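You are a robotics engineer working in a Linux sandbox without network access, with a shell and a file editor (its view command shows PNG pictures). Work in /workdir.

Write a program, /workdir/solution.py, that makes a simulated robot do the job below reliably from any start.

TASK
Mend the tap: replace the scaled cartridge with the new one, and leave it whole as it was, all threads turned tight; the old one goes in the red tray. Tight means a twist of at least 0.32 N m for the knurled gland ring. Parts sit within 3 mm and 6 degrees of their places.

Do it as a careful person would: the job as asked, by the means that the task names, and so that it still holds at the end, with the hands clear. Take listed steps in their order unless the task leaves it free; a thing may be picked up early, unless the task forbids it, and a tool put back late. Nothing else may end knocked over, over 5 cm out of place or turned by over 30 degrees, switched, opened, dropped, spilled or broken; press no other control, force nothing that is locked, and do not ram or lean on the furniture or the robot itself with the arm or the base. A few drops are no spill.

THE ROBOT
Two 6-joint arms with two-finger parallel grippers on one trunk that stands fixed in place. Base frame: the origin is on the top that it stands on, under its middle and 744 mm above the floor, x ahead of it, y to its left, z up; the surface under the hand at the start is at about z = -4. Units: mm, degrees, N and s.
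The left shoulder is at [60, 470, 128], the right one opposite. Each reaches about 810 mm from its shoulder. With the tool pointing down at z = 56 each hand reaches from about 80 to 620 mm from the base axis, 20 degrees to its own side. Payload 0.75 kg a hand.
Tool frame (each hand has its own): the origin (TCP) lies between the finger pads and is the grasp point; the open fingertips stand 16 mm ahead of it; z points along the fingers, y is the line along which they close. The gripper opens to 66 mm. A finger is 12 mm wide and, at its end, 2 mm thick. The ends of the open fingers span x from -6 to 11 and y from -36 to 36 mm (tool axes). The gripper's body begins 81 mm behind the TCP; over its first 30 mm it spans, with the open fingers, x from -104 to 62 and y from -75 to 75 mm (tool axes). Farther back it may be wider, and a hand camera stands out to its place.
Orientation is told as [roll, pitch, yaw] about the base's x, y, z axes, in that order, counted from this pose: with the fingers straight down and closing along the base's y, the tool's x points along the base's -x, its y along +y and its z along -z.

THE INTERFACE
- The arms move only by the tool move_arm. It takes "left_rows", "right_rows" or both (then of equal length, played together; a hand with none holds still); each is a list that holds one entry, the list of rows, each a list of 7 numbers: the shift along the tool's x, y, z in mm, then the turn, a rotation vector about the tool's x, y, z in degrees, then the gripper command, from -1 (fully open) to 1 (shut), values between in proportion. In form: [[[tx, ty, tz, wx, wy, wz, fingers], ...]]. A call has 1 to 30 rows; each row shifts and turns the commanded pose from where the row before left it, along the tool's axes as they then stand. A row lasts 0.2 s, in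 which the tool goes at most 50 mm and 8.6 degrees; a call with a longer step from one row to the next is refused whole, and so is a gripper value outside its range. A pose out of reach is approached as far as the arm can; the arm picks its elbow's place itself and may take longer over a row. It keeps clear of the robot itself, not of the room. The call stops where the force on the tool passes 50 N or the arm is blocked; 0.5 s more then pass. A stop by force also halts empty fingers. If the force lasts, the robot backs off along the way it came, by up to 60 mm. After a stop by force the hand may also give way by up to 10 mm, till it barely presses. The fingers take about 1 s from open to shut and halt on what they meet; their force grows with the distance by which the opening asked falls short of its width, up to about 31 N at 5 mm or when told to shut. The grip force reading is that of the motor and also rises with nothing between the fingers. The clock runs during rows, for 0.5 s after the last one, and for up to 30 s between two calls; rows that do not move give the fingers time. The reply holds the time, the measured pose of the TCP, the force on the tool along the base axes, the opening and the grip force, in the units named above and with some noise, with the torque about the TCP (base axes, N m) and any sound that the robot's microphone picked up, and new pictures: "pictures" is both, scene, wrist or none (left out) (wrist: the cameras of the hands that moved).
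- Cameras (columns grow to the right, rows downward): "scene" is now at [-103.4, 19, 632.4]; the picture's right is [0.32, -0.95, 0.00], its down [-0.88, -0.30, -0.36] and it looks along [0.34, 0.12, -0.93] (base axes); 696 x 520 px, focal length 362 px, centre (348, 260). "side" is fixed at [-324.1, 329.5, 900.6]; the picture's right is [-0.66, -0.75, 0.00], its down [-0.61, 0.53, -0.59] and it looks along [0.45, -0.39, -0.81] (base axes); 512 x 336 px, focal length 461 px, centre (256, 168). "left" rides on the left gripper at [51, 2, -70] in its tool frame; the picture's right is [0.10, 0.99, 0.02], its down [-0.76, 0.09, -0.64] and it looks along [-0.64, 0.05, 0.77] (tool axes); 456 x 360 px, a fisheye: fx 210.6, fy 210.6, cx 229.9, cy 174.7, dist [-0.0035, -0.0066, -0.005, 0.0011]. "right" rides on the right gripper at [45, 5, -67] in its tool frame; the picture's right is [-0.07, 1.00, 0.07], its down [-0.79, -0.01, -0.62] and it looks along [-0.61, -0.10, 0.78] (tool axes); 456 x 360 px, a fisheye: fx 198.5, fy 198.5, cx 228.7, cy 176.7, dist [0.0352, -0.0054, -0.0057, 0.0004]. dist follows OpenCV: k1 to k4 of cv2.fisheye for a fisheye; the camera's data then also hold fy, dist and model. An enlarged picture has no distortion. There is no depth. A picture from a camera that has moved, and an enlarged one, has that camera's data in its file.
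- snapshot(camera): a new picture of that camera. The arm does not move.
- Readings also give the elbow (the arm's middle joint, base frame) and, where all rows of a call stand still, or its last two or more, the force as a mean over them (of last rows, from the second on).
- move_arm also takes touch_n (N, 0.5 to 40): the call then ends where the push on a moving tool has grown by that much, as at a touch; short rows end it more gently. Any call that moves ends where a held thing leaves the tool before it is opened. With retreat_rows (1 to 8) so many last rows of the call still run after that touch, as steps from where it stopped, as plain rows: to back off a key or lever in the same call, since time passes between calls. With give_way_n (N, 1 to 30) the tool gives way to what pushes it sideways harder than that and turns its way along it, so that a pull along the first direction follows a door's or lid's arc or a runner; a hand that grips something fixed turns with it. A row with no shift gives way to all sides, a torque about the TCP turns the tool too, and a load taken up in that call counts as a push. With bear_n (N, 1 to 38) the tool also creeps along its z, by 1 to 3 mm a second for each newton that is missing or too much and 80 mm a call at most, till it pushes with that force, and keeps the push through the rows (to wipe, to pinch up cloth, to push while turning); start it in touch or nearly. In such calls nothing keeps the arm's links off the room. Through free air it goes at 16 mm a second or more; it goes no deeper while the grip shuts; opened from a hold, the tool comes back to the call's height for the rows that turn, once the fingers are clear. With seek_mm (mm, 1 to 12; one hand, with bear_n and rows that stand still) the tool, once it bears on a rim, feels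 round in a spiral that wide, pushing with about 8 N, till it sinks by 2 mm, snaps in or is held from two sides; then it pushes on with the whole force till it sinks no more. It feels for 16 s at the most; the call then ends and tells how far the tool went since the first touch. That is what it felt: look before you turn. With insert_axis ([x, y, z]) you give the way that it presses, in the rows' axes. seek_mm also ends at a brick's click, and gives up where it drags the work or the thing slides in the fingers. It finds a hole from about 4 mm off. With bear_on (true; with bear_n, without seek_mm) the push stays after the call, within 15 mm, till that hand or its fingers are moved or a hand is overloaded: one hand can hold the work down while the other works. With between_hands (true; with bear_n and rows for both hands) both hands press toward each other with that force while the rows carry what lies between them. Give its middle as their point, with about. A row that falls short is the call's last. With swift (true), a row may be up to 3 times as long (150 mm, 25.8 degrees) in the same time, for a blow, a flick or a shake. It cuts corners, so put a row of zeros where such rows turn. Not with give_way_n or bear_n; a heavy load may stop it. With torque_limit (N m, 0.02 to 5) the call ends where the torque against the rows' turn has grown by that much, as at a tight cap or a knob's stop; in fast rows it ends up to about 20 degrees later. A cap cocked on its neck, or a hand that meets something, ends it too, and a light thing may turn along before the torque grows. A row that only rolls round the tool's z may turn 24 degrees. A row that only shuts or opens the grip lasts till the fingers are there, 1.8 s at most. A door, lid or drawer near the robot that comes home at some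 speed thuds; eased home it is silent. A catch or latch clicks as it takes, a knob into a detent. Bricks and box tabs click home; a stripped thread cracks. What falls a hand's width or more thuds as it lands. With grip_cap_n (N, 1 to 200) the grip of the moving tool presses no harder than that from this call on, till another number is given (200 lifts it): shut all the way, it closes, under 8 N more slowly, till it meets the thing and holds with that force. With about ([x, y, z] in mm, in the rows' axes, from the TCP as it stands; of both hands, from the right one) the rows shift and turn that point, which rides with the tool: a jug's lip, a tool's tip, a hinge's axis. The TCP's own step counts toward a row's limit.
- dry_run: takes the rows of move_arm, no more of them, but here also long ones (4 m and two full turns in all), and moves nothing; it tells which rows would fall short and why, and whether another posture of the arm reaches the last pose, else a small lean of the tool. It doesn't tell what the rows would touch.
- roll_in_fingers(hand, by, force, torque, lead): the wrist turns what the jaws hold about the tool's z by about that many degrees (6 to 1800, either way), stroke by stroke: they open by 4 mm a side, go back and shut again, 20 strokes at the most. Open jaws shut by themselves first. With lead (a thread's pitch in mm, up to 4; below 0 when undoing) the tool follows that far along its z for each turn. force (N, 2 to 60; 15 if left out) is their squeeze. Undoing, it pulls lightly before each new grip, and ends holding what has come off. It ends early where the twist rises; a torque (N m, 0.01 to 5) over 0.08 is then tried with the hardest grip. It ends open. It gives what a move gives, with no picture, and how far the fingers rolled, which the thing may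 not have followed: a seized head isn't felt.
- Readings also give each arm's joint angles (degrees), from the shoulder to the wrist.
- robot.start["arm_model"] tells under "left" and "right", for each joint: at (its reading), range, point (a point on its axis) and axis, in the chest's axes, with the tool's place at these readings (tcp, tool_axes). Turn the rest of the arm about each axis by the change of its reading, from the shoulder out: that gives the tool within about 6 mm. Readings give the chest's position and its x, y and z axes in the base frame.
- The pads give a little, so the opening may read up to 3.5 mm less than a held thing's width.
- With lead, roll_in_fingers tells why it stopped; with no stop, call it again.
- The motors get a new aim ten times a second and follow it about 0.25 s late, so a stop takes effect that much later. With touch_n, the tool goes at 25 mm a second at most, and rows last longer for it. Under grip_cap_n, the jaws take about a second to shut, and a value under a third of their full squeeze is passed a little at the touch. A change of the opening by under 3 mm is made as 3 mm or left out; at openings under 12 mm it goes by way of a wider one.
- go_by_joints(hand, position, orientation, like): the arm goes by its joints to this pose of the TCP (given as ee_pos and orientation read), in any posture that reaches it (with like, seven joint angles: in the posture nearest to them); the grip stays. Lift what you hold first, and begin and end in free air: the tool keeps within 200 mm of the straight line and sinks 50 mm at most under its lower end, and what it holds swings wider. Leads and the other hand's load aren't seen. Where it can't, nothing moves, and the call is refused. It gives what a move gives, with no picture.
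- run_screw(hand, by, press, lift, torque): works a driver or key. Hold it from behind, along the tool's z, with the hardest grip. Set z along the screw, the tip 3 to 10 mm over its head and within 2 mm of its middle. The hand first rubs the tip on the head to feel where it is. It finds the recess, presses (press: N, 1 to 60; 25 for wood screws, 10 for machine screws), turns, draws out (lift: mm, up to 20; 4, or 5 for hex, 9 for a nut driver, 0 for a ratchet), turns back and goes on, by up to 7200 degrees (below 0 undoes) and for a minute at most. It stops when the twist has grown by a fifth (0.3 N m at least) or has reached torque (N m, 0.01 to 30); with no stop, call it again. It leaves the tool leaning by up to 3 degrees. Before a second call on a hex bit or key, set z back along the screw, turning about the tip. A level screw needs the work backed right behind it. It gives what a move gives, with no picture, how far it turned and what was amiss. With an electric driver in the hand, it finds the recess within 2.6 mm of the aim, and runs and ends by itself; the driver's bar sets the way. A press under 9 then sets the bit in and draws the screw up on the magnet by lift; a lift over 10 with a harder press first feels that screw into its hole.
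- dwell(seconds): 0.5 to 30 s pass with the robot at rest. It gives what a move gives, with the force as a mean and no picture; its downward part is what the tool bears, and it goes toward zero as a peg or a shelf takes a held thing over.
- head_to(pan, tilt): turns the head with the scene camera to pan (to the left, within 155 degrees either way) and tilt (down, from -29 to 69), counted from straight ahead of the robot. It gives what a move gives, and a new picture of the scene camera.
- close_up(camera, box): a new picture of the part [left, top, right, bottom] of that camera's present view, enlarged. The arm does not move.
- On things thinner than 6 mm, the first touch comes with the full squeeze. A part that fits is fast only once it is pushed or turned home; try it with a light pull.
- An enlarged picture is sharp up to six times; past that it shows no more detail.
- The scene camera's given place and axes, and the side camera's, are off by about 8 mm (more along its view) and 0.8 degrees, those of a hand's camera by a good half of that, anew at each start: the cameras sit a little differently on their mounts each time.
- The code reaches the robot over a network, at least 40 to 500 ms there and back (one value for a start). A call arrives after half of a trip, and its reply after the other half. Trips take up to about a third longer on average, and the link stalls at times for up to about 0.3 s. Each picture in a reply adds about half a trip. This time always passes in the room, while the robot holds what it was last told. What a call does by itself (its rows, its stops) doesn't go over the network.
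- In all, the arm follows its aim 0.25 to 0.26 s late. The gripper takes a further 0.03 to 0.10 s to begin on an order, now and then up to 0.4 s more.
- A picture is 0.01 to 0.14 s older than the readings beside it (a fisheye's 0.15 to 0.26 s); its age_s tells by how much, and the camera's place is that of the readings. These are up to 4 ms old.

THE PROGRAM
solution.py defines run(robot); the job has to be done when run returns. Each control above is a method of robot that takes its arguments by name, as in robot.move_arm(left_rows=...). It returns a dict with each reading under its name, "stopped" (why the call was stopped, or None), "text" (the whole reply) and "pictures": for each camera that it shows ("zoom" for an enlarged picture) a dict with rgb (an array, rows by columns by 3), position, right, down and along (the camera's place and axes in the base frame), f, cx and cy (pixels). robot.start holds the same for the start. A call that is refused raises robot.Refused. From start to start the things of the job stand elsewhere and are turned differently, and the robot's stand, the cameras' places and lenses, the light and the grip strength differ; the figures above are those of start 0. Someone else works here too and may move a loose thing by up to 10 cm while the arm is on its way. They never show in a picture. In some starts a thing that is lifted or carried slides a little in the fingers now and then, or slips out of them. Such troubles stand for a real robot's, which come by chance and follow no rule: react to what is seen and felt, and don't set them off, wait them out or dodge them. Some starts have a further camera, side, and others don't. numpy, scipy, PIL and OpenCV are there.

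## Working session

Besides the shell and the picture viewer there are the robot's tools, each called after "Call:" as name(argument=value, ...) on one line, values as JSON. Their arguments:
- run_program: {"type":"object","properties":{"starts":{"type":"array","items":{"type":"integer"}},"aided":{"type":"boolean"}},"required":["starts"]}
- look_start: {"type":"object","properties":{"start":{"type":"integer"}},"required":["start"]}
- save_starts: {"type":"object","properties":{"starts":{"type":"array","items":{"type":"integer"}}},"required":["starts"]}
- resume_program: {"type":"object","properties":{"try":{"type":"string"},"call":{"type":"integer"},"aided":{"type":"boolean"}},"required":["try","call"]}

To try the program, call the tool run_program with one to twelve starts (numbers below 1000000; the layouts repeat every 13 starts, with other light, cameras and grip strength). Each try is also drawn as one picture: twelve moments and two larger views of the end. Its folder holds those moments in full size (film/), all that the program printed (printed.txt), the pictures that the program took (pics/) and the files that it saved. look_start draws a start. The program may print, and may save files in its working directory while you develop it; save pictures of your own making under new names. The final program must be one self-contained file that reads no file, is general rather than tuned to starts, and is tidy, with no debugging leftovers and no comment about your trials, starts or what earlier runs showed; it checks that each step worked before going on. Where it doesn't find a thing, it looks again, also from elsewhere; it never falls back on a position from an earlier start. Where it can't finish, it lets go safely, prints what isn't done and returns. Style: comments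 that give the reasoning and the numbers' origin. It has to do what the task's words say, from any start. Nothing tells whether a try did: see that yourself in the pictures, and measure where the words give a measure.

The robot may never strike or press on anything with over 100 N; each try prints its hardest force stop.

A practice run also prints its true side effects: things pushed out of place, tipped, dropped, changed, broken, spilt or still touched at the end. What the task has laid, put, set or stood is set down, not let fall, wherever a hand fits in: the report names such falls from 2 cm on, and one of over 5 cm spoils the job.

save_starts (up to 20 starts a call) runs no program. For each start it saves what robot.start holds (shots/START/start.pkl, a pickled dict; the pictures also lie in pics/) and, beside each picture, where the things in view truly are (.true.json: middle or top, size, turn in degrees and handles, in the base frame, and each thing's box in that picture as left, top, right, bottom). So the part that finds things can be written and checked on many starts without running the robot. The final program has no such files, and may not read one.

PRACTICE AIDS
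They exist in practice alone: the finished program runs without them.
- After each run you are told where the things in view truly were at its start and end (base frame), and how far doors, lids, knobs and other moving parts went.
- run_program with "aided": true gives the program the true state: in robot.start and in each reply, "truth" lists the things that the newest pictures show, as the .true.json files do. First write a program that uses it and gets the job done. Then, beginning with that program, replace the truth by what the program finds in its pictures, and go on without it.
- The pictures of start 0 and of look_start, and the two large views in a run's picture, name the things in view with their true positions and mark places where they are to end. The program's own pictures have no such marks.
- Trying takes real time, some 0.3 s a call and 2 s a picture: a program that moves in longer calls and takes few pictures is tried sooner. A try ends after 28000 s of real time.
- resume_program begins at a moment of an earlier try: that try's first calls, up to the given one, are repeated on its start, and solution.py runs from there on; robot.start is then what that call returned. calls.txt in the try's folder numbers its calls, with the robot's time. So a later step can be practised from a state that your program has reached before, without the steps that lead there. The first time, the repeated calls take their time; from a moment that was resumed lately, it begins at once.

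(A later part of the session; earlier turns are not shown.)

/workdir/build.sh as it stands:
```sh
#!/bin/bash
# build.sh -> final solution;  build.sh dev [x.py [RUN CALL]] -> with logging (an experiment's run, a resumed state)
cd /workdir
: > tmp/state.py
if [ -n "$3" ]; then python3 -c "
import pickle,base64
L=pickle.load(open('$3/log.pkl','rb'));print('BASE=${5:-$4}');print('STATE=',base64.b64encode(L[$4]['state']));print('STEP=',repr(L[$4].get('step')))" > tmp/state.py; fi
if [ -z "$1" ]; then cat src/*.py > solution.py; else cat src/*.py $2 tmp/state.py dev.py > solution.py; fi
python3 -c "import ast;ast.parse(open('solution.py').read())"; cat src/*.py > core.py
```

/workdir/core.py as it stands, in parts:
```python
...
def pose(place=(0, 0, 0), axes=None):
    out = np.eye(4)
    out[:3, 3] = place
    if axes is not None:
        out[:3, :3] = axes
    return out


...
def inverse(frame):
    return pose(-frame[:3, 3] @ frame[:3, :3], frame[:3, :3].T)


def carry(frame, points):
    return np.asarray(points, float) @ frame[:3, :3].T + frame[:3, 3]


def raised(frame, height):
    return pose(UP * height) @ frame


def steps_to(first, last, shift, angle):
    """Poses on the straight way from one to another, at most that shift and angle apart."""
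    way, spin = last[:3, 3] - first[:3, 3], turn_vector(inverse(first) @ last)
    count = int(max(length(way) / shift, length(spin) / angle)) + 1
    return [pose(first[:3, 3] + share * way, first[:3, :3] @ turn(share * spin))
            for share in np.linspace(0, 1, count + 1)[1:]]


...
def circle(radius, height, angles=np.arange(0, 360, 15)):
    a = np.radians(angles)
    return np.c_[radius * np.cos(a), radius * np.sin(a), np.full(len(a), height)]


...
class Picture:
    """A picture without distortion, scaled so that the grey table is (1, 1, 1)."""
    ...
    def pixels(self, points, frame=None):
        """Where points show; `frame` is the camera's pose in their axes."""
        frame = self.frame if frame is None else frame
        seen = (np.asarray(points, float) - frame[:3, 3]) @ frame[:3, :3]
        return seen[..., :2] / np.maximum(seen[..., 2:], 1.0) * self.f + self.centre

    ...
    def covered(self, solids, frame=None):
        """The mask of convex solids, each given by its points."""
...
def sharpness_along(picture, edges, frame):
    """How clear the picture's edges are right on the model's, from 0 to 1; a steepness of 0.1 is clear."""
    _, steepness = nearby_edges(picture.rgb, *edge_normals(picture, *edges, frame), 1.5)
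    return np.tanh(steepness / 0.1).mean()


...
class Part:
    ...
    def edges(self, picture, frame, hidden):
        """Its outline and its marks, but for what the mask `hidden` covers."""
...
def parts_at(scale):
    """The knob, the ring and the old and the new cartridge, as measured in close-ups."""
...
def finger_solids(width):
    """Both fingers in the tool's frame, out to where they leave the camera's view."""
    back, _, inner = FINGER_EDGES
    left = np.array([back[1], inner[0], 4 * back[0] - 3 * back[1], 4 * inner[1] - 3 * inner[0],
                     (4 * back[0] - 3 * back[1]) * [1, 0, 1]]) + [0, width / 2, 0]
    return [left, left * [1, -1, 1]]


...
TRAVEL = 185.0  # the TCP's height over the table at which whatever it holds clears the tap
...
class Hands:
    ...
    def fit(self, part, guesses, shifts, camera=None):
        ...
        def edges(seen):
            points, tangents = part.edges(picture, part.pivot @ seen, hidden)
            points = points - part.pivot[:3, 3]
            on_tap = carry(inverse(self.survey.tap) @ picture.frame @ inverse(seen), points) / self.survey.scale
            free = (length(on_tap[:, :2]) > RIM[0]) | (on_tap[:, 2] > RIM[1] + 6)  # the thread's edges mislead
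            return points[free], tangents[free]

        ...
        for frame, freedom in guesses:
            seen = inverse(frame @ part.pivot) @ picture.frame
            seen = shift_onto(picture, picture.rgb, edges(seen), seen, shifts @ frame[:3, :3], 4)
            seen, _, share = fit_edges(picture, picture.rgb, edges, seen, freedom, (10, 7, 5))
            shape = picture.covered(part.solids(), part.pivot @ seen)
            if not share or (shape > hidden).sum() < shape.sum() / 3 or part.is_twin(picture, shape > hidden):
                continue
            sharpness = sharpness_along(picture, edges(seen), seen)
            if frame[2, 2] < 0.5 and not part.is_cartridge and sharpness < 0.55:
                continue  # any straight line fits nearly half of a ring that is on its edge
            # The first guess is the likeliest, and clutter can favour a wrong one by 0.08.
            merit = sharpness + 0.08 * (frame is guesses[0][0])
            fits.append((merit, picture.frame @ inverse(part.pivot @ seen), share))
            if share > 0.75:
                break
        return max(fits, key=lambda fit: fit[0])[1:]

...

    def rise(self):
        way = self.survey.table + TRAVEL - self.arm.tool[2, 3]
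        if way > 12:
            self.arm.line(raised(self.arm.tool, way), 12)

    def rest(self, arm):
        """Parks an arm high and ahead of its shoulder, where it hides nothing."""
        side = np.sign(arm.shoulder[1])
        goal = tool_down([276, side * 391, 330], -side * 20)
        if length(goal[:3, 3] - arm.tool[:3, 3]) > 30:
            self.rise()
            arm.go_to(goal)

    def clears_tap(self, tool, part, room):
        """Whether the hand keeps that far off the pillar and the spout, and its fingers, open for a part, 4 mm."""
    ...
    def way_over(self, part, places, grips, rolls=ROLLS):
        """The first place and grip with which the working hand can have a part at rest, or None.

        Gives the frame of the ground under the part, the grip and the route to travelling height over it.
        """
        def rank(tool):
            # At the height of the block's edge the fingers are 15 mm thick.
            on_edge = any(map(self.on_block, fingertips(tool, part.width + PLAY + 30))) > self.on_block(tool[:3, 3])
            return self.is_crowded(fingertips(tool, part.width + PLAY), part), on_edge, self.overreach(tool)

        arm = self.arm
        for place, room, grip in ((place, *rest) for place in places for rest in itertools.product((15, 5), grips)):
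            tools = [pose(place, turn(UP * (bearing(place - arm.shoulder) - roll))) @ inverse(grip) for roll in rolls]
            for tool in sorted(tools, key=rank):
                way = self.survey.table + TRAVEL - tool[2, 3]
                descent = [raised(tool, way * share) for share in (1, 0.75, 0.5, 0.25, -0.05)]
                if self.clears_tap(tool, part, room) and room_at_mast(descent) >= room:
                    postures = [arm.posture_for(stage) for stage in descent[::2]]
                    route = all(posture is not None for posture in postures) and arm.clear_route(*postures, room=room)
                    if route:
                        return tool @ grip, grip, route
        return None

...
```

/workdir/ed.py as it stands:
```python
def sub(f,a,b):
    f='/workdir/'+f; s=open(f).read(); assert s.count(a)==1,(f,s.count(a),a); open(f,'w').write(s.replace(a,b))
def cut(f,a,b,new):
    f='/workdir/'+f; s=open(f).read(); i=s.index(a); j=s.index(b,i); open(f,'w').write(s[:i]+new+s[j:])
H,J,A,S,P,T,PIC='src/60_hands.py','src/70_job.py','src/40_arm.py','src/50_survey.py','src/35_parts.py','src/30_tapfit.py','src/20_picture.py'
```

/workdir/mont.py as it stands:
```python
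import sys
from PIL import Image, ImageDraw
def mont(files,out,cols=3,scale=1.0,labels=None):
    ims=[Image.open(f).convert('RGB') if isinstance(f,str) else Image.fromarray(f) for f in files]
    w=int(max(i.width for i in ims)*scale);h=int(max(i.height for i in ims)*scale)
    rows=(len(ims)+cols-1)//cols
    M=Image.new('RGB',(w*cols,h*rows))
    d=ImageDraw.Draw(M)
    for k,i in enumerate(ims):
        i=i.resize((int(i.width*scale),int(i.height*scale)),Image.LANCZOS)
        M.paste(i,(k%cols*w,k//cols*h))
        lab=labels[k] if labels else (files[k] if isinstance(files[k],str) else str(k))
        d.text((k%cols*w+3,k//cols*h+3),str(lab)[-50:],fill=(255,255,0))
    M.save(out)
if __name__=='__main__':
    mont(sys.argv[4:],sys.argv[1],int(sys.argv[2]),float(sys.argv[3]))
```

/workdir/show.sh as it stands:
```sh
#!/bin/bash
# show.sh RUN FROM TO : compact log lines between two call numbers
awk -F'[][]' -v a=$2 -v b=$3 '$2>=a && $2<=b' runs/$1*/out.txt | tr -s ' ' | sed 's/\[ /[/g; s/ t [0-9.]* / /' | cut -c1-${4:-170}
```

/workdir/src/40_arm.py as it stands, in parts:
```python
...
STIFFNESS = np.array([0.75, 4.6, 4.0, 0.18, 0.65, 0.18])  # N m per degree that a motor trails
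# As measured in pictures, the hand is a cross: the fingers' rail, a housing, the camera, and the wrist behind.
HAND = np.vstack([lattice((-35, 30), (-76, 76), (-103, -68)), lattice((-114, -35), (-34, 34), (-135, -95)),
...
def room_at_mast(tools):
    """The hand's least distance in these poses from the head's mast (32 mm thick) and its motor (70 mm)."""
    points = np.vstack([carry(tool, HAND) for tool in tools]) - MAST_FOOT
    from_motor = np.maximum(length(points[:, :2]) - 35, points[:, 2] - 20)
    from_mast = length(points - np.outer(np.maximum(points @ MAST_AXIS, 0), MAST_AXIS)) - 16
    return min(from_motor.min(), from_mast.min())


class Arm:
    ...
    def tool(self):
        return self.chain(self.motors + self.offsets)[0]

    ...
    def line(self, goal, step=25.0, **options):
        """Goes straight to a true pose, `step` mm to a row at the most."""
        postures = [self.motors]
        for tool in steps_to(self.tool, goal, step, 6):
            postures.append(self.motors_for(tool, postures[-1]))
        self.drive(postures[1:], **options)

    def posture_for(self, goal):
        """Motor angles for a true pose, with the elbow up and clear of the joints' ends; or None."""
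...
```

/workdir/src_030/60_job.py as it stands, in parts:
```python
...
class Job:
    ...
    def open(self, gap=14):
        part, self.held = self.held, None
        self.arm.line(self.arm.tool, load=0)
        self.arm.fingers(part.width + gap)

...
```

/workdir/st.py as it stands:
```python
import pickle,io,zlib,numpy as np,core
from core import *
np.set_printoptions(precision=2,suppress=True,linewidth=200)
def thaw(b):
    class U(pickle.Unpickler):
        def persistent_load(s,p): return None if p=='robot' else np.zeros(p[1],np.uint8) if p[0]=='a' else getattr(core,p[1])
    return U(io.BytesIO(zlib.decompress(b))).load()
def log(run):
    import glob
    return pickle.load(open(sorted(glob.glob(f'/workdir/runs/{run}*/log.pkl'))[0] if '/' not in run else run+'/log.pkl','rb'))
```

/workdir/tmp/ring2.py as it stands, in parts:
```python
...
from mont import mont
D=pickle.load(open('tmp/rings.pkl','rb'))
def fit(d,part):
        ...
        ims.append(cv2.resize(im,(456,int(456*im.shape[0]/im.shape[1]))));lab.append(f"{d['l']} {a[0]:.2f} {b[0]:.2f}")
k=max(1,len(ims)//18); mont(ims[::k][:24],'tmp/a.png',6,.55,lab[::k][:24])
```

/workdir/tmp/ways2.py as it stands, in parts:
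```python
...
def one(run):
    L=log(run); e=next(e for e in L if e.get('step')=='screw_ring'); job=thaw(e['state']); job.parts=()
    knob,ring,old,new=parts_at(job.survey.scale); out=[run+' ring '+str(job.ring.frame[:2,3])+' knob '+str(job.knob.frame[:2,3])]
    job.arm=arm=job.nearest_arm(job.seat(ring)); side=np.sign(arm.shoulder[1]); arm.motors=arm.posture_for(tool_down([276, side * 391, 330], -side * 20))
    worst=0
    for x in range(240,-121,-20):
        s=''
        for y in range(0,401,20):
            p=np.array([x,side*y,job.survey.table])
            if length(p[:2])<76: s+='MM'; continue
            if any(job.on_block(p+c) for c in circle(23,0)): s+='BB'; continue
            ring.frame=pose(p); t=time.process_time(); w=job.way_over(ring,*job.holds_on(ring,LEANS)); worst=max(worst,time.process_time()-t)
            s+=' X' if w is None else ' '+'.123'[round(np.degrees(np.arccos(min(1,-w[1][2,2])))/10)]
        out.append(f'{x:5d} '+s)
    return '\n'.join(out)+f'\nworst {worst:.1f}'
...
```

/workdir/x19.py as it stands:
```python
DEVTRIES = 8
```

```bash
cd /workdir && ./show.sh 075_start2009 341 385 150; ./build.sh dev x19.py runs/072_start2011 324
```

```text
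[341] ===== screw_ring
[343] r [275.7 -389.8 332.4] [0.2 -0.4 20. ] F [1.6 1.9 -7.3] Tz 0.03 w 66.0 0.0
[345] SEE loose ring share 0.02 moved [13.3 15.96 0. ] [0. -0.01] centre [24.4 -130.3 6.4] tilt 0.0
[346] SEE loose ring share 0.85 moved [-0.48 0.66 0.89] [-0.23 -0.31] centre [34.3 -86. 6.1] tilt 0.4
[348] r [275.6 -389.8 332.4] [0.2 -0.3 20. ] F [1.7 1.2 -7.4] Tz 0.05 w 66.0 0.1
[350] r [23.8 -133.1 229.4] [-14.6 15.2 -175.5] F [-1.2 1. 7.7] Tz -0.15 w 66.0 0.1
[351] r [30.5 -91.2 181. ] [-0.3 29.8 -126.3] F [-1.9 1.1 7.5] Tz -0.22 w 66.0 0.0
[352] r [31.1 -90.7 92. ] [-0.1 29.8 -125.8] F [-2. 1.8 8.3] Tz -0.26 w 66.0 0.0
[353] SEE loose ring share 0.58 moved [-0.18 0.81 -4.97] [0.11 -0.18] centre [35. -86.3 0.2] tilt 0.2
[354] r [30.4 -90.3 44.6] [-0.2 29.7 -125.8] F [-2. 2. 6.7] Tz -0.26 w 66.0 0.0
[355] SEE loose ring share 0.75 moved [-0.27 -0.46 -5.93] [0. -0.] centre [34.8 -85.8 -0.7] tilt 0.0
[356] r [33.2 -90.6 18.4] [-0.1 30.2 -126.1] F [-1.2 2.6 7.7] Tz -0.25 w 66.0 0.0
[357] r [31.6 -89.4 14.1] [-0.3 30.2 -126.1] F [-0.1 -2. 6.9] Tz -0.24 w 66.0 0.0
[358] r [31.6 -89.5 13.8] [-0.4 30.1 -126.3] F [0.2 1. 3.2] Tz 0.26 w 66.0 0.0
[359] r [32.5 -90.4 12.7] [0. 30. -126.3] F [1.9 -2.2 3.6] Tz 0.25 w 66.0 0.1
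[360] SEE loose ring share 0.76 moved [0.09 -0.04 -4.13] [0.03 0.01] centre [34.7 -85.8 1.1] tilt 0.0
[361] r [33. -90.6 12.6] [0. 30. -126.5] F [-0.1 1.9 5.2] Tz -0.21 w 46.6 33.2
[362] r [34. -93.4 20.7] [0.5 29.5 -126.8] F [0.8 -1.4 -11.9] Tz 0.26 w 46.6 32.6
[363] SEE held ring share 0.76 moved [-0.58 -0.11 -3.58] [0. 0.] centre [37.2 -89.1 9.7] tilt 0.7
[364] r [34.5 -94.3 179.7] [0.9 29.1 -126.5] F [-0.3 0.8 -10.8] Tz 0.18 w 46.6 32.5
[366] r [152.7 -260.4 333.1] [-0.1 -0.1 65.9] F [0. 0.5 -9.1] Tz -0.05 w 46.6 33.0
[367] r [275.7 -390.7 333.6] [-0.3 -0.1 19.7] F [-0.5 0. -10.1] Tz 0.05 w 46.6 33.1
[370] r [5.1 -147.3 182.4] [0.2 30.1 158.9] F [-1.4 2.6 5.5] Tz -0.18 w 46.6 32.7
[372] r [6.7 -148.2 35.9] [0.1 30.2 158.9] F [-2.8 3.2 5. ] Tz -0.16 w 46.6 32.8
[373] SEE held ring share 0.59 moved [0.51 -0.1 1.95] [-0. -0.] centre [11.4 -149.8 26.8] tilt 0.2
[374] r [6.3 -147.1 19. ] [0.1 30.3 158.8] F [-2.1 3.7 5.1] Tz -0.13 w 46.6 32.9
[375] r [5.4 -145.6 18.1] [-0.2 29.8 158.7] F [-1.6 1.6 3.4] Tz -0.02 w 46.6 32.9
[376] r [5.3 -146. 16.9] [-0.1 29.8 158.8] F [-1.4 4.2 4.7] Tz -0.06 w 46.6 33.1
[377] r [5.2 -146.2 16.1] [-0. 29.9 158.8] F [-0.3 1.5 4.7] Tz -0.05 w 46.6 32.7
[378] r [5. -145.8 14.7] [-0. 29.8 158.9] F [-1.4 4. 4.5] Tz -0.05 w 46.6 32.7
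[379] r [4.9 -145.7 14.2] [-0. 29.8 158.9] F [-2.6 2.8 5.9] Tz -0.08 w 46.6 32.4
[380] r [5.1 -146.2 12.8] [-0. 29.8 158.9] F [-2.5 6.5 8.9] Tz -0.16 w 46.6 32.4
[381] r [5.1 -146.2 12.8] [-0. 29.8 158.9] F [-1.2 1.8 8.4] Tz -0.18 w 46.6 32.6
[382] r [5.1 -146.2 12.8] [-0. 29.7 158.9] F [-0.1 -0.1 14.5] Tz -0.01 w 46.6 32.5
[383] r [5.1 -146.2 12.8] [-0. 29.7 158.9] F [-3.1 2.5 1.4] Tz 0.15 w 46.6 33.0
[384] r [5. -146.3 12.8] [-0. 29.7 158.9] F [-1.8 1.1 0.5] Tz -0.01 w 61.6 0.0
[385] r [5.4 -147.9 180.3] [0.4 29.7 159.2] F [-0.7 -0.8 -9.8] Tz 0.07 w 61.6 0.0
```

Call:
resume_program(try="072_start2011", call=324)

```text
start 2011: the program ran to its end; ended at 883 s after 227 calls; force stops 0; side effects: none; picture: runs/076_start2011/film.png
truly, at the start (base frame, mm): new cartridge middle [63.0, -52.0, 26.0], turned -111.0 degrees; knurled gland ring middle [93.0, 119.0, 92.0], turned -154.0 degrees; blue tap knob middle [93.0, 119.0, 122.0], turned -105.0 degrees; red tray top [248.0, 371.0, -1.0], turned -137.0 degrees; red tray middle [248.0, 371.0, 11.0], turned -137.0 degrees
truly, at the end (base frame, mm): new cartridge middle [93.0, 119.0, 94.0], turned 153.0 degrees; knurled gland ring middle [-79.0, 34.0, 3.0], turned -129.0 degrees; blue tap knob middle [-17.0, 183.0, 7.0], turned -124.0 degrees; scaled cartridge middle [244.0, 369.0, 30.0], turned 77.0 degrees; red tray top [248.0, 370.0, -1.0], turned -137.0 degrees; red tray middle [248.0, 370.0, 11.0], turned -137.0 degrees; leaflet middle [283.0, -86.0, 122.0], turned -87.0 degrees
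352 screw_ring Trouble: the right hand finds no way for the gland ring
379 screw_ring Trouble: the right hand finds no way for the gland ring
409 screw_ring Trouble: the right hand finds no way for the gland ring
439 screw_ring Trouble: the right hand finds no way for the gland ring
468 screw_ring Trouble: the right hand finds no way for the gland ring
495 screw_ring Trouble: the right hand finds no way for the gland ring
524 screw_ring Trouble: the right hand finds no way for the gland ring
551 screw_ring Trouble: the right hand finds no way for the gland ring
Not done: screw the gland ring tight; press the knob on; leave the old cartridge in the red tray
```

```bash
cd /workdir && python3 - <<'E'
from ed import *
cut(H,"    def rise(self):","    def rest(",'''    def overhead(self, tool):
        """The pose at travelling height over this one; beside the mast, if that hangs over it."""
        x, y, _ = tool[:3, 3]
        if x < 0 and abs(y) < 90:
            y = 90 * np.sign(self.arm.shoulder[1])
        return pose([x, y, self.survey.table + TRAVEL], tool[:3, :3])

    def rise(self):
        if self.arm.tool[2, 3] < self.survey.table + TRAVEL - 12:
            self.arm.line(self.overhead(self.arm.tool), 12)

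''')
cut(H,"                way = self.survey.table + TRAVEL - tool[2, 3]","                    route = all(",'''                top = self.overhead(tool)
                middle, bottom = (raised(tool, (top - tool)[2, 3] * share) for share in (0.5, -0.05))
                if self.clears_tap(tool, part, room) and room_at_mast([tool, middle, *steps_to(middle, top, 40, 9)]) >= room:
                    postures = [arm.posture_for(stage) for stage in (top, middle, bottom)]
''')
sub(H,'''                if self.clears_tap(tool, part, room) and room_at_mast([tool, middle, *steps_to(middle, top, 40, 9)]) >= room:
''','''                way_up = [tool, *steps_to(tool, middle, 45, 1), *steps_to(middle, top, 45, 1)]
                if self.clears_tap(tool, part, room) and room_at_mast(way_up) >= room:
''')
E
./build.sh dev x19.py runs/072_start2011 324; sed -i 's/for x in range(240,-121,-20)/for x in range(40,-141,-20)/' tmp/ways2.py; OMP_NUM_THREADS=1 timeout 560 python3 tmp/ways2.py | tail -24
```

```text
072_start2011 ring [-48. 118.] knob [-10. 182.]
   40 MMMMMMMMBBBBBBBBBBBB 1 . . 1 1 2 2 3 3 2 2
   20 MMMMMMMMBBBB 3 3 2 1 . . . 1 1 2 2 3 2 2 2
    0 MMMMMMMM 2 2 1 . . . . . . . 1 1 2 2 2 2 1
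  -20 MMMMMMMM 3 2 . . . . . . . . 1 1 1 1 1 1 1
  -40 MMMMMMMM 3 2 . . . . . . . . . 1 1 1 1 1 .
  -60 MMMMMM 3 2 1 . . . . . . . . . . . . . . .
  -80  X 3 3 2 1 . . . . . . . . . . . . . . . .
 -100  3 3 2 1 . . . . . . . . . . . . . . . . .
 -120  2 1 1 . . . . . . . . . . . . . . . . . .
 -140  1 1 . . . . . . . . . . . . . . . . . . .
worst 0.8
072_start2007 ring [  18. -150.] knob [ 114. -162.]
   40 MMMMMMMM 3 1 . . . . . . . . . . . . . . .
   20 MMMMMMMM 3 2 . . . . . . . . . . . . . . .
    0 MMMMMMMM 3 2 . . . . . . . . . . . . . . .
  -20 MMMMMMMM 3 2 . . . . . . . . . . . . . . .
  -40 MMMMMMMM 3 2 . . . . . . . . . . . . . . .
  -60 MMMMMM 3 2 1 . . . . . . . . . . . . . . .
  -80  3 3 3 2 1 . . . . . . . . . . . . . . . .
 -100  3 2 2 1 . . . . . . . . . . . . . . . . .
 -120  2 1 1 . . . . . . . . . . . . . . . . . .
 -140  1 1 . . . . . . . . . . . . . . . . . . .
worst 0.4
```

Call:
resume_program(try="072_start2011", call=324)

```text
start 2011: the program ran to its end; ended at 956 s after 258 calls; force stops 0; side effects: none; picture: runs/077_start2011/film.png
truly, at the start (base frame, mm): new cartridge middle [63.0, -52.0, 26.0], turned -111.0 degrees; knurled gland ring middle [93.0, 119.0, 92.0], turned -154.0 degrees; blue tap knob middle [93.0, 119.0, 122.0], turned -105.0 degrees; red tray top [248.0, 371.0, -1.0], turned -137.0 degrees; red tray middle [248.0, 371.0, 11.0], turned -137.0 degrees
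truly, at the end (base frame, mm): new cartridge middle [93.0, 119.0, 93.0], turned 153.0 degrees; knurled gland ring middle [93.0, 119.0, 90.0], turned -175.0 degrees; blue tap knob middle [93.0, 119.0, 122.0], turned -103.0 degrees; scaled cartridge middle [244.0, 369.0, 30.0], turned 77.0 degrees; red tray top [248.0, 370.0, -1.0], turned -137.0 degrees; red tray middle [248.0, 370.0, 11.0], turned -137.0 degrees; leaflet middle [283.0, -86.0, 122.0], turned -87.0 degrees
357 screw_ring Trouble: the left arm fell short
The tap is mended.
```

```bash
cd /workdir && ./show.sh 077_start2011 324 420 260 | grep -v "share 0\.[012]"
```

```text
[324] ===== screw_ring
[326] l [275.1 392.6 332. ] [-0.1 -0.4 -19.7] F [-0.3 -1.7 -9. ] Tz -0.02 w 66.0 0.0
[327] l [274.9 392.7 332.7] [-0. -0.4 -19.6] F [0.1 -1.4 -10.1] Tz -0.02 w 66.0 0.0
[335] l [274.9 392.7 332.8] [-0. -0.4 -19.6] F [0.3 -1.3 -10.4] Tz -0.06 w 66.0 0.1
[337] l [111. 178.9 262.9] [-0. 9.5 -80. ] F [-1.7 10.7 -5.6] Tz -0.02 w 66.0 0.2
[346] l [-10. 180.2 259.7] [0.1 9.8 -115.1] F [2.6 8.8 -4.3] Tz 0.06 w 66.0 0.0
[349] SEE loose ring share 0.72 moved [0.2 0.53 -1.79] [0.11 -0.08] centre [-76.5 34.4 4. ] tilt 0.1
[351] l [-10. 180.2 259.7] [0.1 9.8 -115.1] F [2.2 9.1 -5. ] Tz 0.07 w 66.0 0.1
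[353] l [-83.7 90.5 181.7] [-0.5 30. -167.8] F [9.9 18.3 -7.4] Tz -0.07 w 66.0 0.1
[354] l [-83.7 33.6 91.2] [-0.1 30.2 -167.4] F [9.6 19.3 -0.9] Tz 0.16 w 66.0 0.1
[355] SEE loose ring share 0.63 moved [-1.49 1.12 -2.32] [0.05 -0.02] centre [-74.8 33.6 3.4] tilt 0.1
[356] l [-82. 33.5 56.9] [-0.1 30. -167.5] F [-2.7 -4. 6.4] Tz 0.06 w 66.0 0.1 left hand out of reach, approached as far as the arm can: row 4 (row 4: the arm would meet the robot's body; short by 12.0 mm and 0.0 degrees)
[357] l [-82. 34.1 55. ] [-0.3 30.2 -167.6] F [0. 0.9 4.5] Tz 0.0 w 66.0 0.1
[357] TROUBLE the left arm fell short ['screw_ring', 'bring', 'fetch', 'pick_up']
[358] l [-81.9 88.7 175.3] [-1.3 30.7 -168.1] F [0.1 -1.7 -7.2] Tz -0.15 w 66.0 0.1
[358] ===== screw_ring
[360] l [312.6 340.6 238.3] [-3.2 -3.2 -26.7] F [7.5 -4.3 4.2] Tz 0.0 w 66.0 0.0
[361] l [274.6 392.6 330.6] [0.1 -0.3 -19.6] F [-0.1 -0.8 -9.5] Tz -0.03 w 66.0 0.1
[364] SEE loose ring share 0.39 moved [-0. -1.03 0.17] [-0.01 -0.02] centre [-74.8 32.6 5.9] tilt 0.0
[370] l [274.6 392.6 330.6] [0.1 -0.3 -19.6] F [0.8 -0.8 -9.6] Tz -0.05 w 66.0 0.1
[372] l [110.7 179.5 260.4] [0.2 9.4 -79.8] F [-2.3 12.8 -6.3] Tz 0.07 w 66.0 0.1
[379] SEE loose ring share 0.39 moved [-0.21 -9.21 2.08] [-2.2 0.17] centre [250.5 366.4 24.3] tilt 90.2
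[382] l [-9. 178.6 260.1] [0.2 10. -114.9] F [3.7 13. -9.9] Tz -0.04 w 66.0 0.0
[384] SEE loose ring share 0.72 moved [-0.98 0.62 -2.08] [0.15 -0.09] centre [-75.8 34.2 3.7] tilt 0.2
[390] l [-9. 178.6 260.2] [0.2 10. -114.9] F [3.4 13.7 -9.9] Tz 0.0 w 66.0 0.0
[396] l [-81.1 89.8 181.2] [0.2 30. 173.1] F [10.3 14. -3.1] Tz 0.21 w 66.0 0.1
[397] l [-82.6 34.7 91.3] [-0.3 29.7 173. ] F [8.5 16.9 1. ] Tz 0.17 w 66.0 0.0
[398] SEE loose ring share 0.43 moved [-1.99 0.99 -5.61] [0.08 0.14] centre [-74. 33. 0.1] tilt 0.2
[399] SEE loose ring share 0.95 moved [-1.38 0.56 -1.32] [-0.01 -0.01] centre [-74.5 33.5 4.4] tilt 0.0
[400] l [-80.7 33.5 44.5] [-0. 30.1 172.7] F [-2.6 -4. 5.4] Tz 0.19 w 66.0 0.1
[401] SEE loose ring share 0.81 moved [-0.32 0.1 -8.46] [-0. 0.05] centre [-74.2 33.4 -2.7] tilt 0.0
[402] l [-80.4 34.2 18.5] [-0.2 30.2 172.4] F [-3.4 -3.7 4.8] Tz 0.18 w 66.0 0.1
[403] l [-80.4 33.8 13.6] [-0.1 30.1 172.5] F [-2.9 -4.4 5.5] Tz 0.21 w 66.0 0.0
[404] SEE loose ring share 0.6 moved [-1.2 0.04 -4.86] [-0.05 0.24] centre [-73.1 33.2 0.9] tilt 0.2
[405] l [-80.2 34.1 12.6] [-0. 30.1 172.6] F [-4.9 -5.8 6.1] Tz 0.23 w 44.0 32.9
[406] l [-79.8 35.2 17.3] [-1.1 30.4 172.2] F [2.2 3.6 -8.5] Tz -0.22 w 44.0 32.8
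[407] SEE held ring share 0.62 moved [0.45 0.02 -6.05] [0. -0.] centre [-73. 34.5 4.4] tilt 1.0
[408] l [-78.5 89.2 176.5] [-1.9 30.4 171.6] F [1.8 -0.3 -11.1] Tz -0.17 w 44.0 32.8
[410] l [267. 384.1 331.3] [-0.1 -0.5 -22.2] F [6.5 -4. 2.7] Tz -0.02 w 44.0 32.8
[411] l [270.3 392.8 331.2] [-0.1 -0.5 -19.7] F [8.2 -4.3 4.7] Tz 0.02 w 44.0 32.7
[414] l [-11.9 248.2 184.8] [0.2 29.1 -108.3] F [-0.9 -1.6 5.2] Tz 0.0 w 44.0 32.4
[416] l [-12.6 246.9 40.1] [0.1 29.6 -107.9] F [0. -3.2 5.3] Tz -0.09 w 44.0 32.5
[417] SEE held ring share 0.73 moved [-1.66 -0.02 1.01] [0. 0.] centre [-10. 254.8 28.2] tilt 0.4
[418] l [-13. 246.5 23.9] [0.2 29.4 -108. ] F [0. -2.8 5. ] Tz 0.08 w 44.0 32.9
[419] l [-12.5 247.5 22. ] [0.2 29.9 -108. ] F [0.7 5.8 0.5] Tz -0.03 w 44.0 32.8
[420] l [-12.3 247.9 21. ] [0.2 30.1 -108. ] F [0.7 1. 3.9] Tz -0.04 w 44.0 32.1
```

```bash
cd /workdir && cat > tmp/ring3.py <<'E'
import sys; sys.path.insert(0,'/workdir')
from st import *
from mont import mont
D=pickle.load(open('tmp/rings.pkl','rb'))
e=log('077_start2011')[379]; name,f0,f1,sh,sp,side=e['see'][:6];cam=e['k']['camera']
D.append(dict(l='077:379',cam=cam,data=e['r']['pictures']['zoom'],frame=e['frame'],f0=f0,f1=f1,sh=sh,scale=e['scale'],tap=e['tap'],tool=e['tools'].get(cam),w=e['widths'].get(cam)))
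ims=[];lab=[]
for d in D:
    if d['f1'][2,2]>.5 or d['sh']<.33: continue
    part=parts_at(d['scale'])[1]
    pic=Picture(d['data'],d['frame']); hid=np.zeros(pic.value.shape,np.uint8)
    if d['cam']!='scene': hid=cv2.dilate(pic.covered([carry(d['tool'],s) for s in finger_solids(d['w'])]),np.ones((13,13),np.uint8))
    F=inverse(d['f1'])@pic.frame; E=part.edges(pic,F,hid); s=sharpness_along(pic,E,F)
    im=d['data']['rgb'].copy()
    for x,y in pic.pixels(E[0],F): cv2.circle(im,(int(x),int(y)),1,(255,0,0),-1)
    ims.append(cv2.resize(im,(456,int(456*im.shape[0]/im.shape[1]))));lab.append(f"{d['l'][-8:]} {d['cam'][0]} {d['sh']:.2f} {s:.2f}")
print(lab); mont(ims[-36:],'tmp/a.png',9,.42,lab[-36:])
E
python3 tmp/ring3.py
```

```text
['t144:184 s 0.45 0.37', 't144:189 r 0.41 0.42', 't144:203 l 0.43 0.54', 't144:224 s 0.40 0.38', 't144:230 r 0.36 0.43', 't144:266 s 0.38 0.56', 't144:267 s 0.45 0.37', 't144:273 r 0.44 0.48', 't144:306 s 0.47 0.54', 't144:313 r 0.56 0.48', 't144:315 r 0.58 0.46', 't144:319 r 0.57 0.54', 't144:996 s 0.43 0.37', '144:1000 r 0.43 0.59', '144:1008 l 0.51 0.78', '144:1014 s 0.45 0.37', '144:1020 l 0.42 0.36', '144:1025 s 0.41 0.37', '144:1026 s 0.46 0.38', '144:1032 l 0.42 0.35', '144:1038 s 0.45 0.38', '144:1044 l 0.43 0.35', 't144:183 s 0.43 0.62', 't144:187 r 0.70 0.68', 't144:192 r 0.78 0.78', 't144:194 r 0.80 0.89', 't144:198 r 0.83 0.91', 't223:204 s 0.37 0.40', 't224:188 s 0.36 0.50', 't224:189 s 0.35 0.35', 't224:195 r 0.71 0.70', 't224:199 r 0.79 0.75', 't224:204 r 0.69 0.73', 't224:206 r 0.56 0.67', 't224:210 r 0.75 0.86', 't225:199 s 0.76 0.86', 't225:203 r 0.66 0.66', 't225:208 r 0.65 0.67', 't225:210 r 0.74 0.74', 't225:215 r 0.70 0.82', 't228:228 s 0.38 0.53', '1208:290 s 0.42 0.44', '1208:292 s 0.37 0.41', '2011:340 l 0.43 0.67', '2011:396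 l 0.40 0.80', '2011:443 l 0.41 0.67', '2011:492 l 0.48 0.76', '077:379 l 0.39 0.80']
```

View /workdir/tmp/a.png

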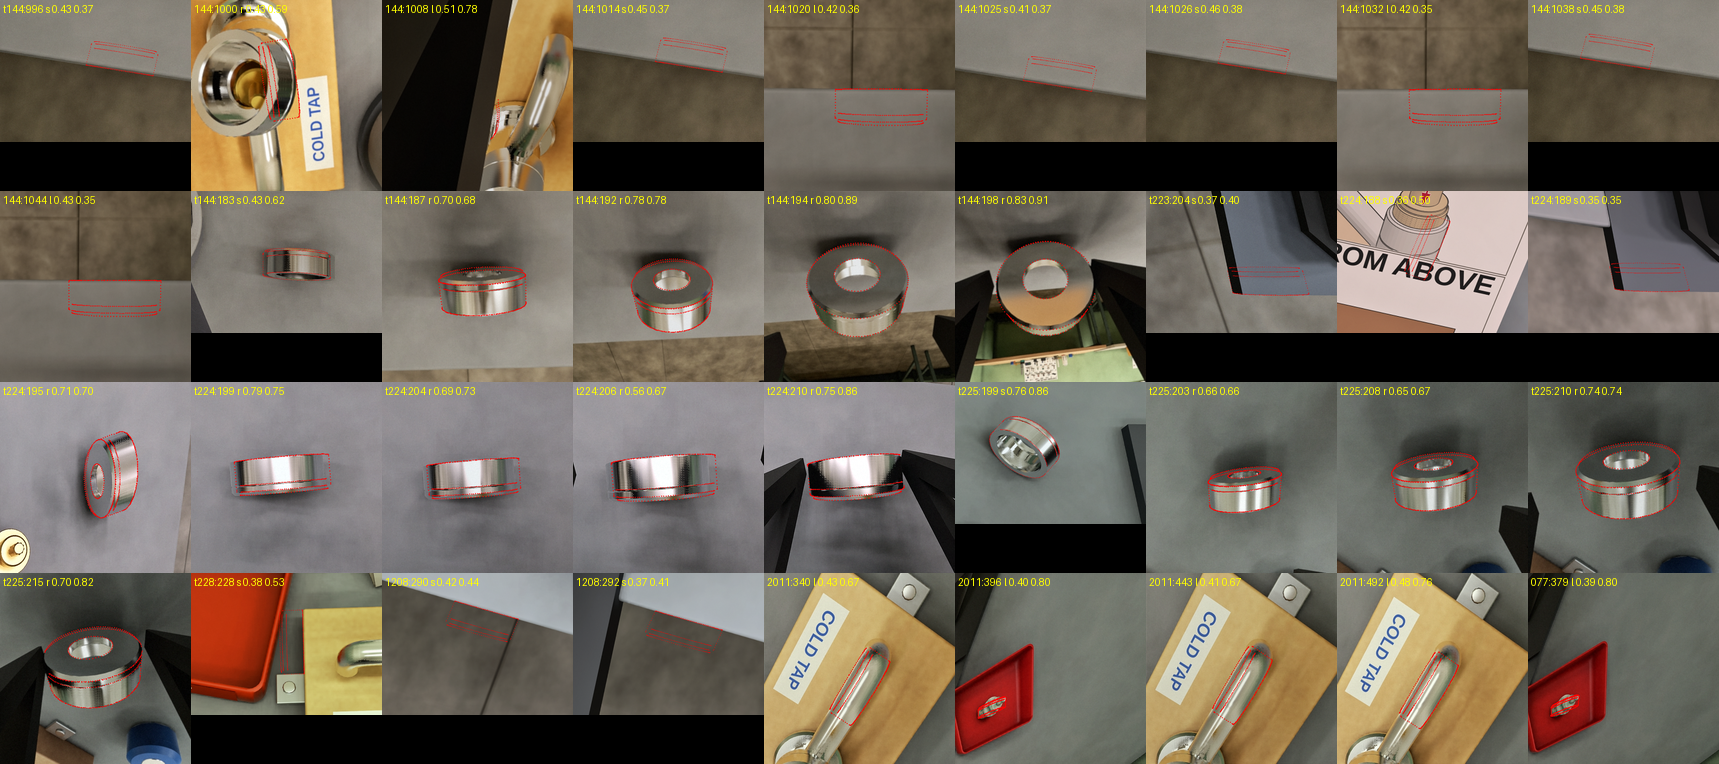

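```bash
cd /workdir && python3 - <<'E'
from ed import *
sub(H,"not part.is_cartridge and sharpness < 0.55:","not part.is_cartridge and min(share, sharpness) < 0.55:")
cut(H,"                way_up = [tool","                    route = all(",'''                descent = [top, *steps_to(top, middle, 50, 1), *steps_to(middle, bottom, 27, 1)]
                if self.clears_tap(tool, part, room) and room_at_mast(descent) >= room:
                    postures = [arm.posture_for(stage) for stage in descent]
''')
E
./build.sh dev x19.py; cat > tmp/rows.py <<'E'
import pickle,glob
m=0
for f in sorted(glob.glob('runs/0[67]*/log.pkl')):
    for e in pickle.load(open(f,'rb')):
        if e['n']=='dry_run': m=max(m,len(list(e['k'].values())[0][0]))
print(m)
E
python3 tmp/rows.py; rm -rf src_072; cp -r src src_078
```

```text
17
```

Call:
run_program(starts=[2014,2015,2016,2017,2018,2019,2020,2021,2022,2023,2024,2026])

```text
start 2014: the program ran to its end; ended at 650 s after 466 calls; force stops 0; side effects: none; picture: runs/078_start2014/film.png
truly, at the start (base frame, mm): new cartridge middle [127.0, -345.0, 32.0], turned -115.0 degrees; knurled gland ring middle [128.0, -122.0, 100.0], turned -2.0 degrees; blue tap knob middle [128.0, -122.0, 132.0], turned -93.0 degrees; red tray top [128.0, 156.0, 3.0], turned -61.0 degrees; leaflet middle [401.0, -256.0, 136.0], turned -109.0 degrees
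truly, at the end (base frame, mm): new cartridge middle [128.0, -122.0, 102.0], turned -97.0 degrees; knurled gland ring middle [128.0, -122.0, 100.0], turned -91.0 degrees; blue tap knob middle [128.0, -122.0, 132.0], turned -92.0 degrees; scaled cartridge middle [125.0, 154.0, 36.0], turned 92.0 degrees; red tray top [128.0, 157.0, 3.0], turned -61.0 degrees; leaflet middle [401.0, -256.0, 136.0], turned -109.0 degrees; red tray middle [128.0, 157.0, 14.0], turned -61.0 degrees
The tap is mended.

start 2015: the program ran to its end; ended at 789 s after 536 calls; force stops 0; side effects: none; picture: runs/078_start2015/film.png
truly, at the start (base frame, mm): new cartridge middle [110.0, -191.0, 28.0], turned -107.0 degrees; knurled gland ring middle [111.0, -55.0, 96.0], turned -99.0 degrees; blue tap knob middle [111.0, -55.0, 129.0], turned -99.0 degrees; red tray top [151.0, 264.0, 0.0], turned -98.0 degrees; leaflet middle [316.0, -243.0, 121.0], turned -82.0 degrees; red tray middle [151.0, 264.0, 11.0], turned -98.0 degrees
truly, at the end (base frame, mm): new cartridge middle [111.0, -55.0, 99.0], turned -74.0 degrees; knurled gland ring middle [111.0, -55.0, 96.0], turned -84.0 degrees; blue tap knob middle [111.0, -55.0, 129.0], turned -99.0 degrees; scaled cartridge middle [149.0, 262.0, 32.0], turned 148.0 degrees; red tray top [151.0, 263.0, 0.0], turned -98.0 degrees; leaflet middle [316.0, -243.0, 121.0], turned -82.0 degrees; red tray middle [151.0, 263.0, 11.0], turned -98.0 degrees
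The tap is mended.

start 2016: the program ran to its end; ended at 765 s after 775 calls; force stops 0; side effects: none; picture: runs/078_start2016/film.png
truly, at the start (base frame, mm): new cartridge middle [67.0, -342.0, 23.0], turned -125.0 degrees; knurled gland ring middle [107.0, -121.0, 89.0], turned -99.0 degrees; blue tap knob middle [107.0, -121.0, 121.0], turned -99.0 degrees; red tray top [142.0, 188.0, -4.0], turned -80.0 degrees; leaflet middle [336.0, -167.0, 132.0], turned -92.0 degrees
truly, at the end (base frame, mm): new cartridge middle [107.0, -121.0, 92.0], turned -130.0 degrees; knurled gland ring middle [107.0, -121.0, 89.0], turned 17.0 degrees; blue tap knob middle [107.0, -121.0, 121.0], turned -99.0 degrees; scaled cartridge middle [139.0, 187.0, 27.0], turned 80.0 degrees; red tray top [143.0, 186.0, -4.0], turned -80.0 degrees; leaflet middle [336.0, -167.0, 132.0], turned -92.0 degrees; red tray middle [143.0, 186.0, 7.0], turned -80.0 degrees
The tap is mended.

start 2017: the program ran to its end; ended at 767 s after 500 calls; force stops 0; side effects: none; picture: runs/078_start2017/film.png
truly, at the start (base frame, mm): new cartridge middle [158.0, -313.0, 22.0], turned -94.0 degrees; knurled gland ring middle [137.0, -90.0, 88.0], turned 109.0 degrees; blue tap knob middle [137.0, -90.0, 119.0], turned -81.0 degrees; scaled cartridge middle [137.0, -90.0, 90.0], turned -81.0 degrees; red tray top [48.0, 228.0, -6.0], turned -111.0 degrees; leaflet middle [358.0, -244.0, 125.0], turned -69.0 degrees
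truly, at the end (base frame, mm): new cartridge middle [137.0, -90.0, 90.0], turned -76.0 degrees; knurled gland ring middle [137.0, -90.0, 87.0], turned -161.0 degrees; blue tap knob middle [137.0, -90.0, 119.0], turned -83.0 degrees; scaled cartridge middle [44.0, 226.0, 26.0], turned -88.0 degrees; red tray top [48.0, 228.0, -6.0], turned -111.0 degrees; leaflet middle [358.0, -244.0, 125.0], turned -69.0 degrees; red tray middle [48.0, 228.0, 5.0], turned -111.0 degrees
345 screw_ring Trouble: the gland ring is not where it was
The tap is mended.

start 2018: the program ran to its end; ended at 858 s after 538 calls; force stops 0; side effects: none; picture: runs/078_start2018/film.png
truly, at the start (base frame, mm): new cartridge middle [49.0, -226.0, 31.0], turned -108.0 degrees; knurled gland ring middle [119.0, -40.0, 99.0], turned -63.0 degrees; blue tap knob middle [119.0, -40.0, 130.0], turned -97.0 degrees; red tray top [80.0, 187.0, 4.0], turned -81.0 degrees; leaflet middle [324.0, -73.0, 126.0], turned -104.0 degrees
truly, at the end (base frame, mm): new cartridge middle [119.0, -39.0, 100.0], turned 39.0 degrees; knurled gland ring middle [119.0, -40.0, 98.0], turned -144.0 degrees; blue tap knob middle [119.0, -40.0, 130.0], turned -112.0 degrees; scaled cartridge middle [78.0, 186.0, 35.0], turned 59.0 degrees; red tray top [80.0, 186.0, 4.0], turned -81.0 degrees; leaflet middle [324.0, -73.0, 126.0], turned -104.0 degrees; red tray middle [80.0, 186.0, 15.0], turned -81.0 degrees
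277 insert_new Trouble: stopped in row 6 (right hand): the held thing left the tool; the commanded pose is now the measured one
The tap is mended.

start 2019: the program ran to its end; ended at 682 s after 491 calls; force stops 0; side effects: none; picture: runs/078_start2019/film.png
truly, at the start (base frame, mm): new cartridge middle [5.0, -339.0, 23.0], turned -99.0 degrees; knurled gland ring middle [114.0, -108.0, 90.0], turned -91.0 degrees; blue tap knob middle [114.0, -108.0, 122.0], turned -91.0 degrees; red tray top [110.0, 204.0, -5.0], turned -86.0 degrees; leaflet middle [342.0, -169.0, 121.0], turned -84.0 degrees
truly, at the end (base frame, mm): new cartridge middle [114.0, -109.0, 93.0], turned -131.0 degrees; knurled gland ring middle [114.0, -108.0, 90.0], turned -122.0 degrees; blue tap knob middle [114.0, -108.0, 122.0], turned -90.0 degrees; scaled cartridge middle [108.0, 200.0, 27.0], turned 94.0 degrees; red tray top [110.0, 204.0, -5.0], turned -86.0 degrees; leaflet middle [342.0, -169.0, 121.0], turned -84.0 degrees; red tray middle [110.0, 204.0, 6.0], turned -86.0 degrees
The tap is mended.

start 2020: the program ran to its end; ended at 677 s after 466 calls; force stops 0; side effects: none; picture: runs/078_start2020/film.png
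truly, at the start (base frame, mm): new cartridge middle [36.0, -243.0, 24.0], turned -102.0 degrees; knurled gland ring middle [121.0, -21.0, 90.0], turned -5.0 degrees; blue tap knob middle [121.0, -21.0, 122.0], turned -99.0 degrees; red tray top [176.0, 265.0, -4.0], turned -109.0 degrees; leaflet middle [328.0, -225.0, 120.0], turned -85.0 degrees; red tray middle [176.0, 265.0, 7.0], turned -109.0 degrees
truly, at the end (base frame, mm): new cartridge middle [122.0, -21.0, 93.0], turned -117.0 degrees; knurled gland ring middle [121.0, -21.0, 90.0], turned -151.0 degrees; blue tap knob middle [121.0, -21.0, 122.0], turned -106.0 degrees; scaled cartridge middle [174.0, 261.0, 28.0], turned 41.0 degrees; red tray top [177.0, 264.0, -4.0], turned -109.0 degrees; leaflet middle [328.0, -225.0, 120.0], turned -85.0 degrees; red tray middle [177.0, 264.0, 7.0], turned -109.0 degrees
The tap is mended.

start 2021: the program ran to its end; ended at 774 s after 489 calls; force stops 0; side effects: none; picture: runs/078_start2021/film.png
truly, at the start (base frame, mm): new cartridge middle [140.0, -357.0, 21.0], turned -61.0 degrees; knurled gland ring middle [116.0, -125.0, 87.0], turned -90.0 degrees; blue tap knob middle [116.0, -125.0, 118.0], turned -90.0 degrees; red tray top [92.0, 191.0, -5.0], turned -84.0 degrees; leaflet middle [369.0, -219.0, 133.0], turned -107.0 degrees
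truly, at the end (base frame, mm): new cartridge middle [116.0, -125.0, 89.0], turned -35.0 degrees; knurled gland ring middle [116.0, -125.0, 87.0], turned 111.0 degrees; blue tap knob middle [116.0, -125.0, 118.0], turned -89.0 degrees; scaled cartridge middle [88.0, 189.0, 26.0], turned 93.0 degrees; red tray top [92.0, 191.0, -5.0], turned -84.0 degrees; leaflet middle [369.0, -219.0, 133.0], turned -107.0 degrees; red tray middle [92.0, 191.0, 6.0], turned -84.0 degrees
The tap is mended.

start 2022: the program ran to its end; ended at 735 s after 499 calls; force stops 0; side effects: none; picture: runs/078_start2022/film.png
truly, at the start (base frame, mm): new cartridge middle [145.0, -345.0, 28.0], turned -105.0 degrees; knurled gland ring middle [130.0, -104.0, 96.0], turned -88.0 degrees; blue tap knob middle [130.0, -104.0, 129.0], turned -88.0 degrees; scaled cartridge middle [130.0, -104.0, 99.0], turned -88.0 degrees; red tray top [188.0, 110.0, -1.0], turned -100.0 degrees; leaflet middle [363.0, -194.0, 123.0], turned -70.0 degrees
truly, at the end (base frame, mm): new cartridge middle [131.0, -105.0, 99.0], turned -83.0 degrees; knurled gland ring middle [130.0, -104.0, 96.0], turned -34.0 degrees; blue tap knob middle [130.0, -104.0, 129.0], turned -88.0 degrees; scaled cartridge middle [187.0, 108.0, 32.0], turned -106.0 degrees; red tray top [188.0, 110.0, -1.0], turned -100.0 degrees; leaflet middle [363.0, -194.0, 123.0], turned -70.0 degrees; red tray middle [188.0, 110.0, 10.0], turned -100.0 degrees
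The tap is mended.

start 2023: the program ran to its end; ended at 695 s after 464 calls; force stops 0; side effects: none; picture: runs/078_start2023/film.png
truly, at the start (base frame, mm): new cartridge middle [141.0, -292.0, 24.0], turned -99.0 degrees; knurled gland ring middle [119.0, -126.0, 89.0], turned 15.0 degrees; blue tap knob middle [119.0, -126.0, 119.0], turned -90.0 degrees; scaled cartridge middle [119.0, -126.0, 91.0], turned -90.0 degrees; red tray top [80.0, 201.0, -3.0], turned -50.0 degrees; leaflet middle [379.0, -126.0, 123.0], turned -105.0 degrees
truly, at the end (base frame, mm): new cartridge middle [118.0, -126.0, 91.0], turned -89.0 degrees; knurled gland ring middle [119.0, -126.0, 88.0], turned -7.0 degrees; blue tap knob middle [119.0, -126.0, 119.0], turned -87.0 degrees; scaled cartridge middle [79.0, 201.0, 28.0], turned 90.0 degrees; red tray top [80.0, 201.0, -3.0], turned -50.0 degrees; leaflet middle [379.0, -126.0, 123.0], turned -105.0 degrees; red tray middle [80.0, 201.0, 9.0], turned -50.0 degrees
The tap is mended.

start 2024: the program ran to its end; ended at 742 s after 516 calls; force stops 0; side effects: none; picture: runs/078_start2024/film.png
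truly, at the start (base frame, mm): new cartridge middle [63.0, -52.0, 26.0], turned -111.0 degrees; knurled gland ring middle [93.0, 119.0, 92.0], turned -154.0 degrees; blue tap knob middle [93.0, 119.0, 122.0], turned -105.0 degrees; red tray top [248.0, 371.0, -1.0], turned -137.0 degrees; red tray middle [248.0, 371.0, 11.0], turned -137.0 degrees
truly, at the end (base frame, mm): new cartridge middle [93.0, 118.0, 93.0], turned 143.0 degrees; knurled gland ring middle [93.0, 119.0, 90.0], turned -60.0 degrees; blue tap knob middle [93.0, 118.0, 122.0], turned -104.0 degrees; scaled cartridge middle [240.0, 369.0, 30.0], turned 71.0 degrees; red tray top [248.0, 371.0, -1.0], turned -137.0 degrees; red tray middle [248.0, 371.0, 11.0], turned -137.0 degrees; leaflet middle [283.0, -86.0, 122.0], turned -87.0 degrees
The tap is mended.

start 2026: the program ran to its end; ended at 887 s after 513 calls; force stops 0; side effects: none; picture: runs/078_start2026/film.png
truly, at the start (base frame, mm): new cartridge middle [177.0, -262.0, 30.0], turned -100.0 degrees; knurled gland ring middle [139.0, -121.0, 100.0], turned -27.0 degrees; blue tap knob middle [139.0, -121.0, 131.0], turned -88.0 degrees; scaled cartridge middle [139.0, -121.0, 101.0], turned -88.0 degrees; red tray top [58.0, 172.0, 2.0], turned -86.0 degrees; leaflet middle [359.0, -267.0, 131.0], turned -89.0 degrees
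truly, at the end (base frame, mm): new cartridge middle [139.0, -121.0, 101.0], turned -164.0 degrees; knurled gland ring middle [139.0, -121.0, 98.0], turned 11.0 degrees; blue tap knob middle [139.0, -121.0, 131.0], turned -86.0 degrees; scaled cartridge middle [51.0, 171.0, 34.0], turned 95.0 degrees; red tray top [58.0, 172.0, 2.0], turned -86.0 degrees; leaflet middle [359.0, -267.0, 131.0], turned -89.0 degrees
The tap is mended.
```

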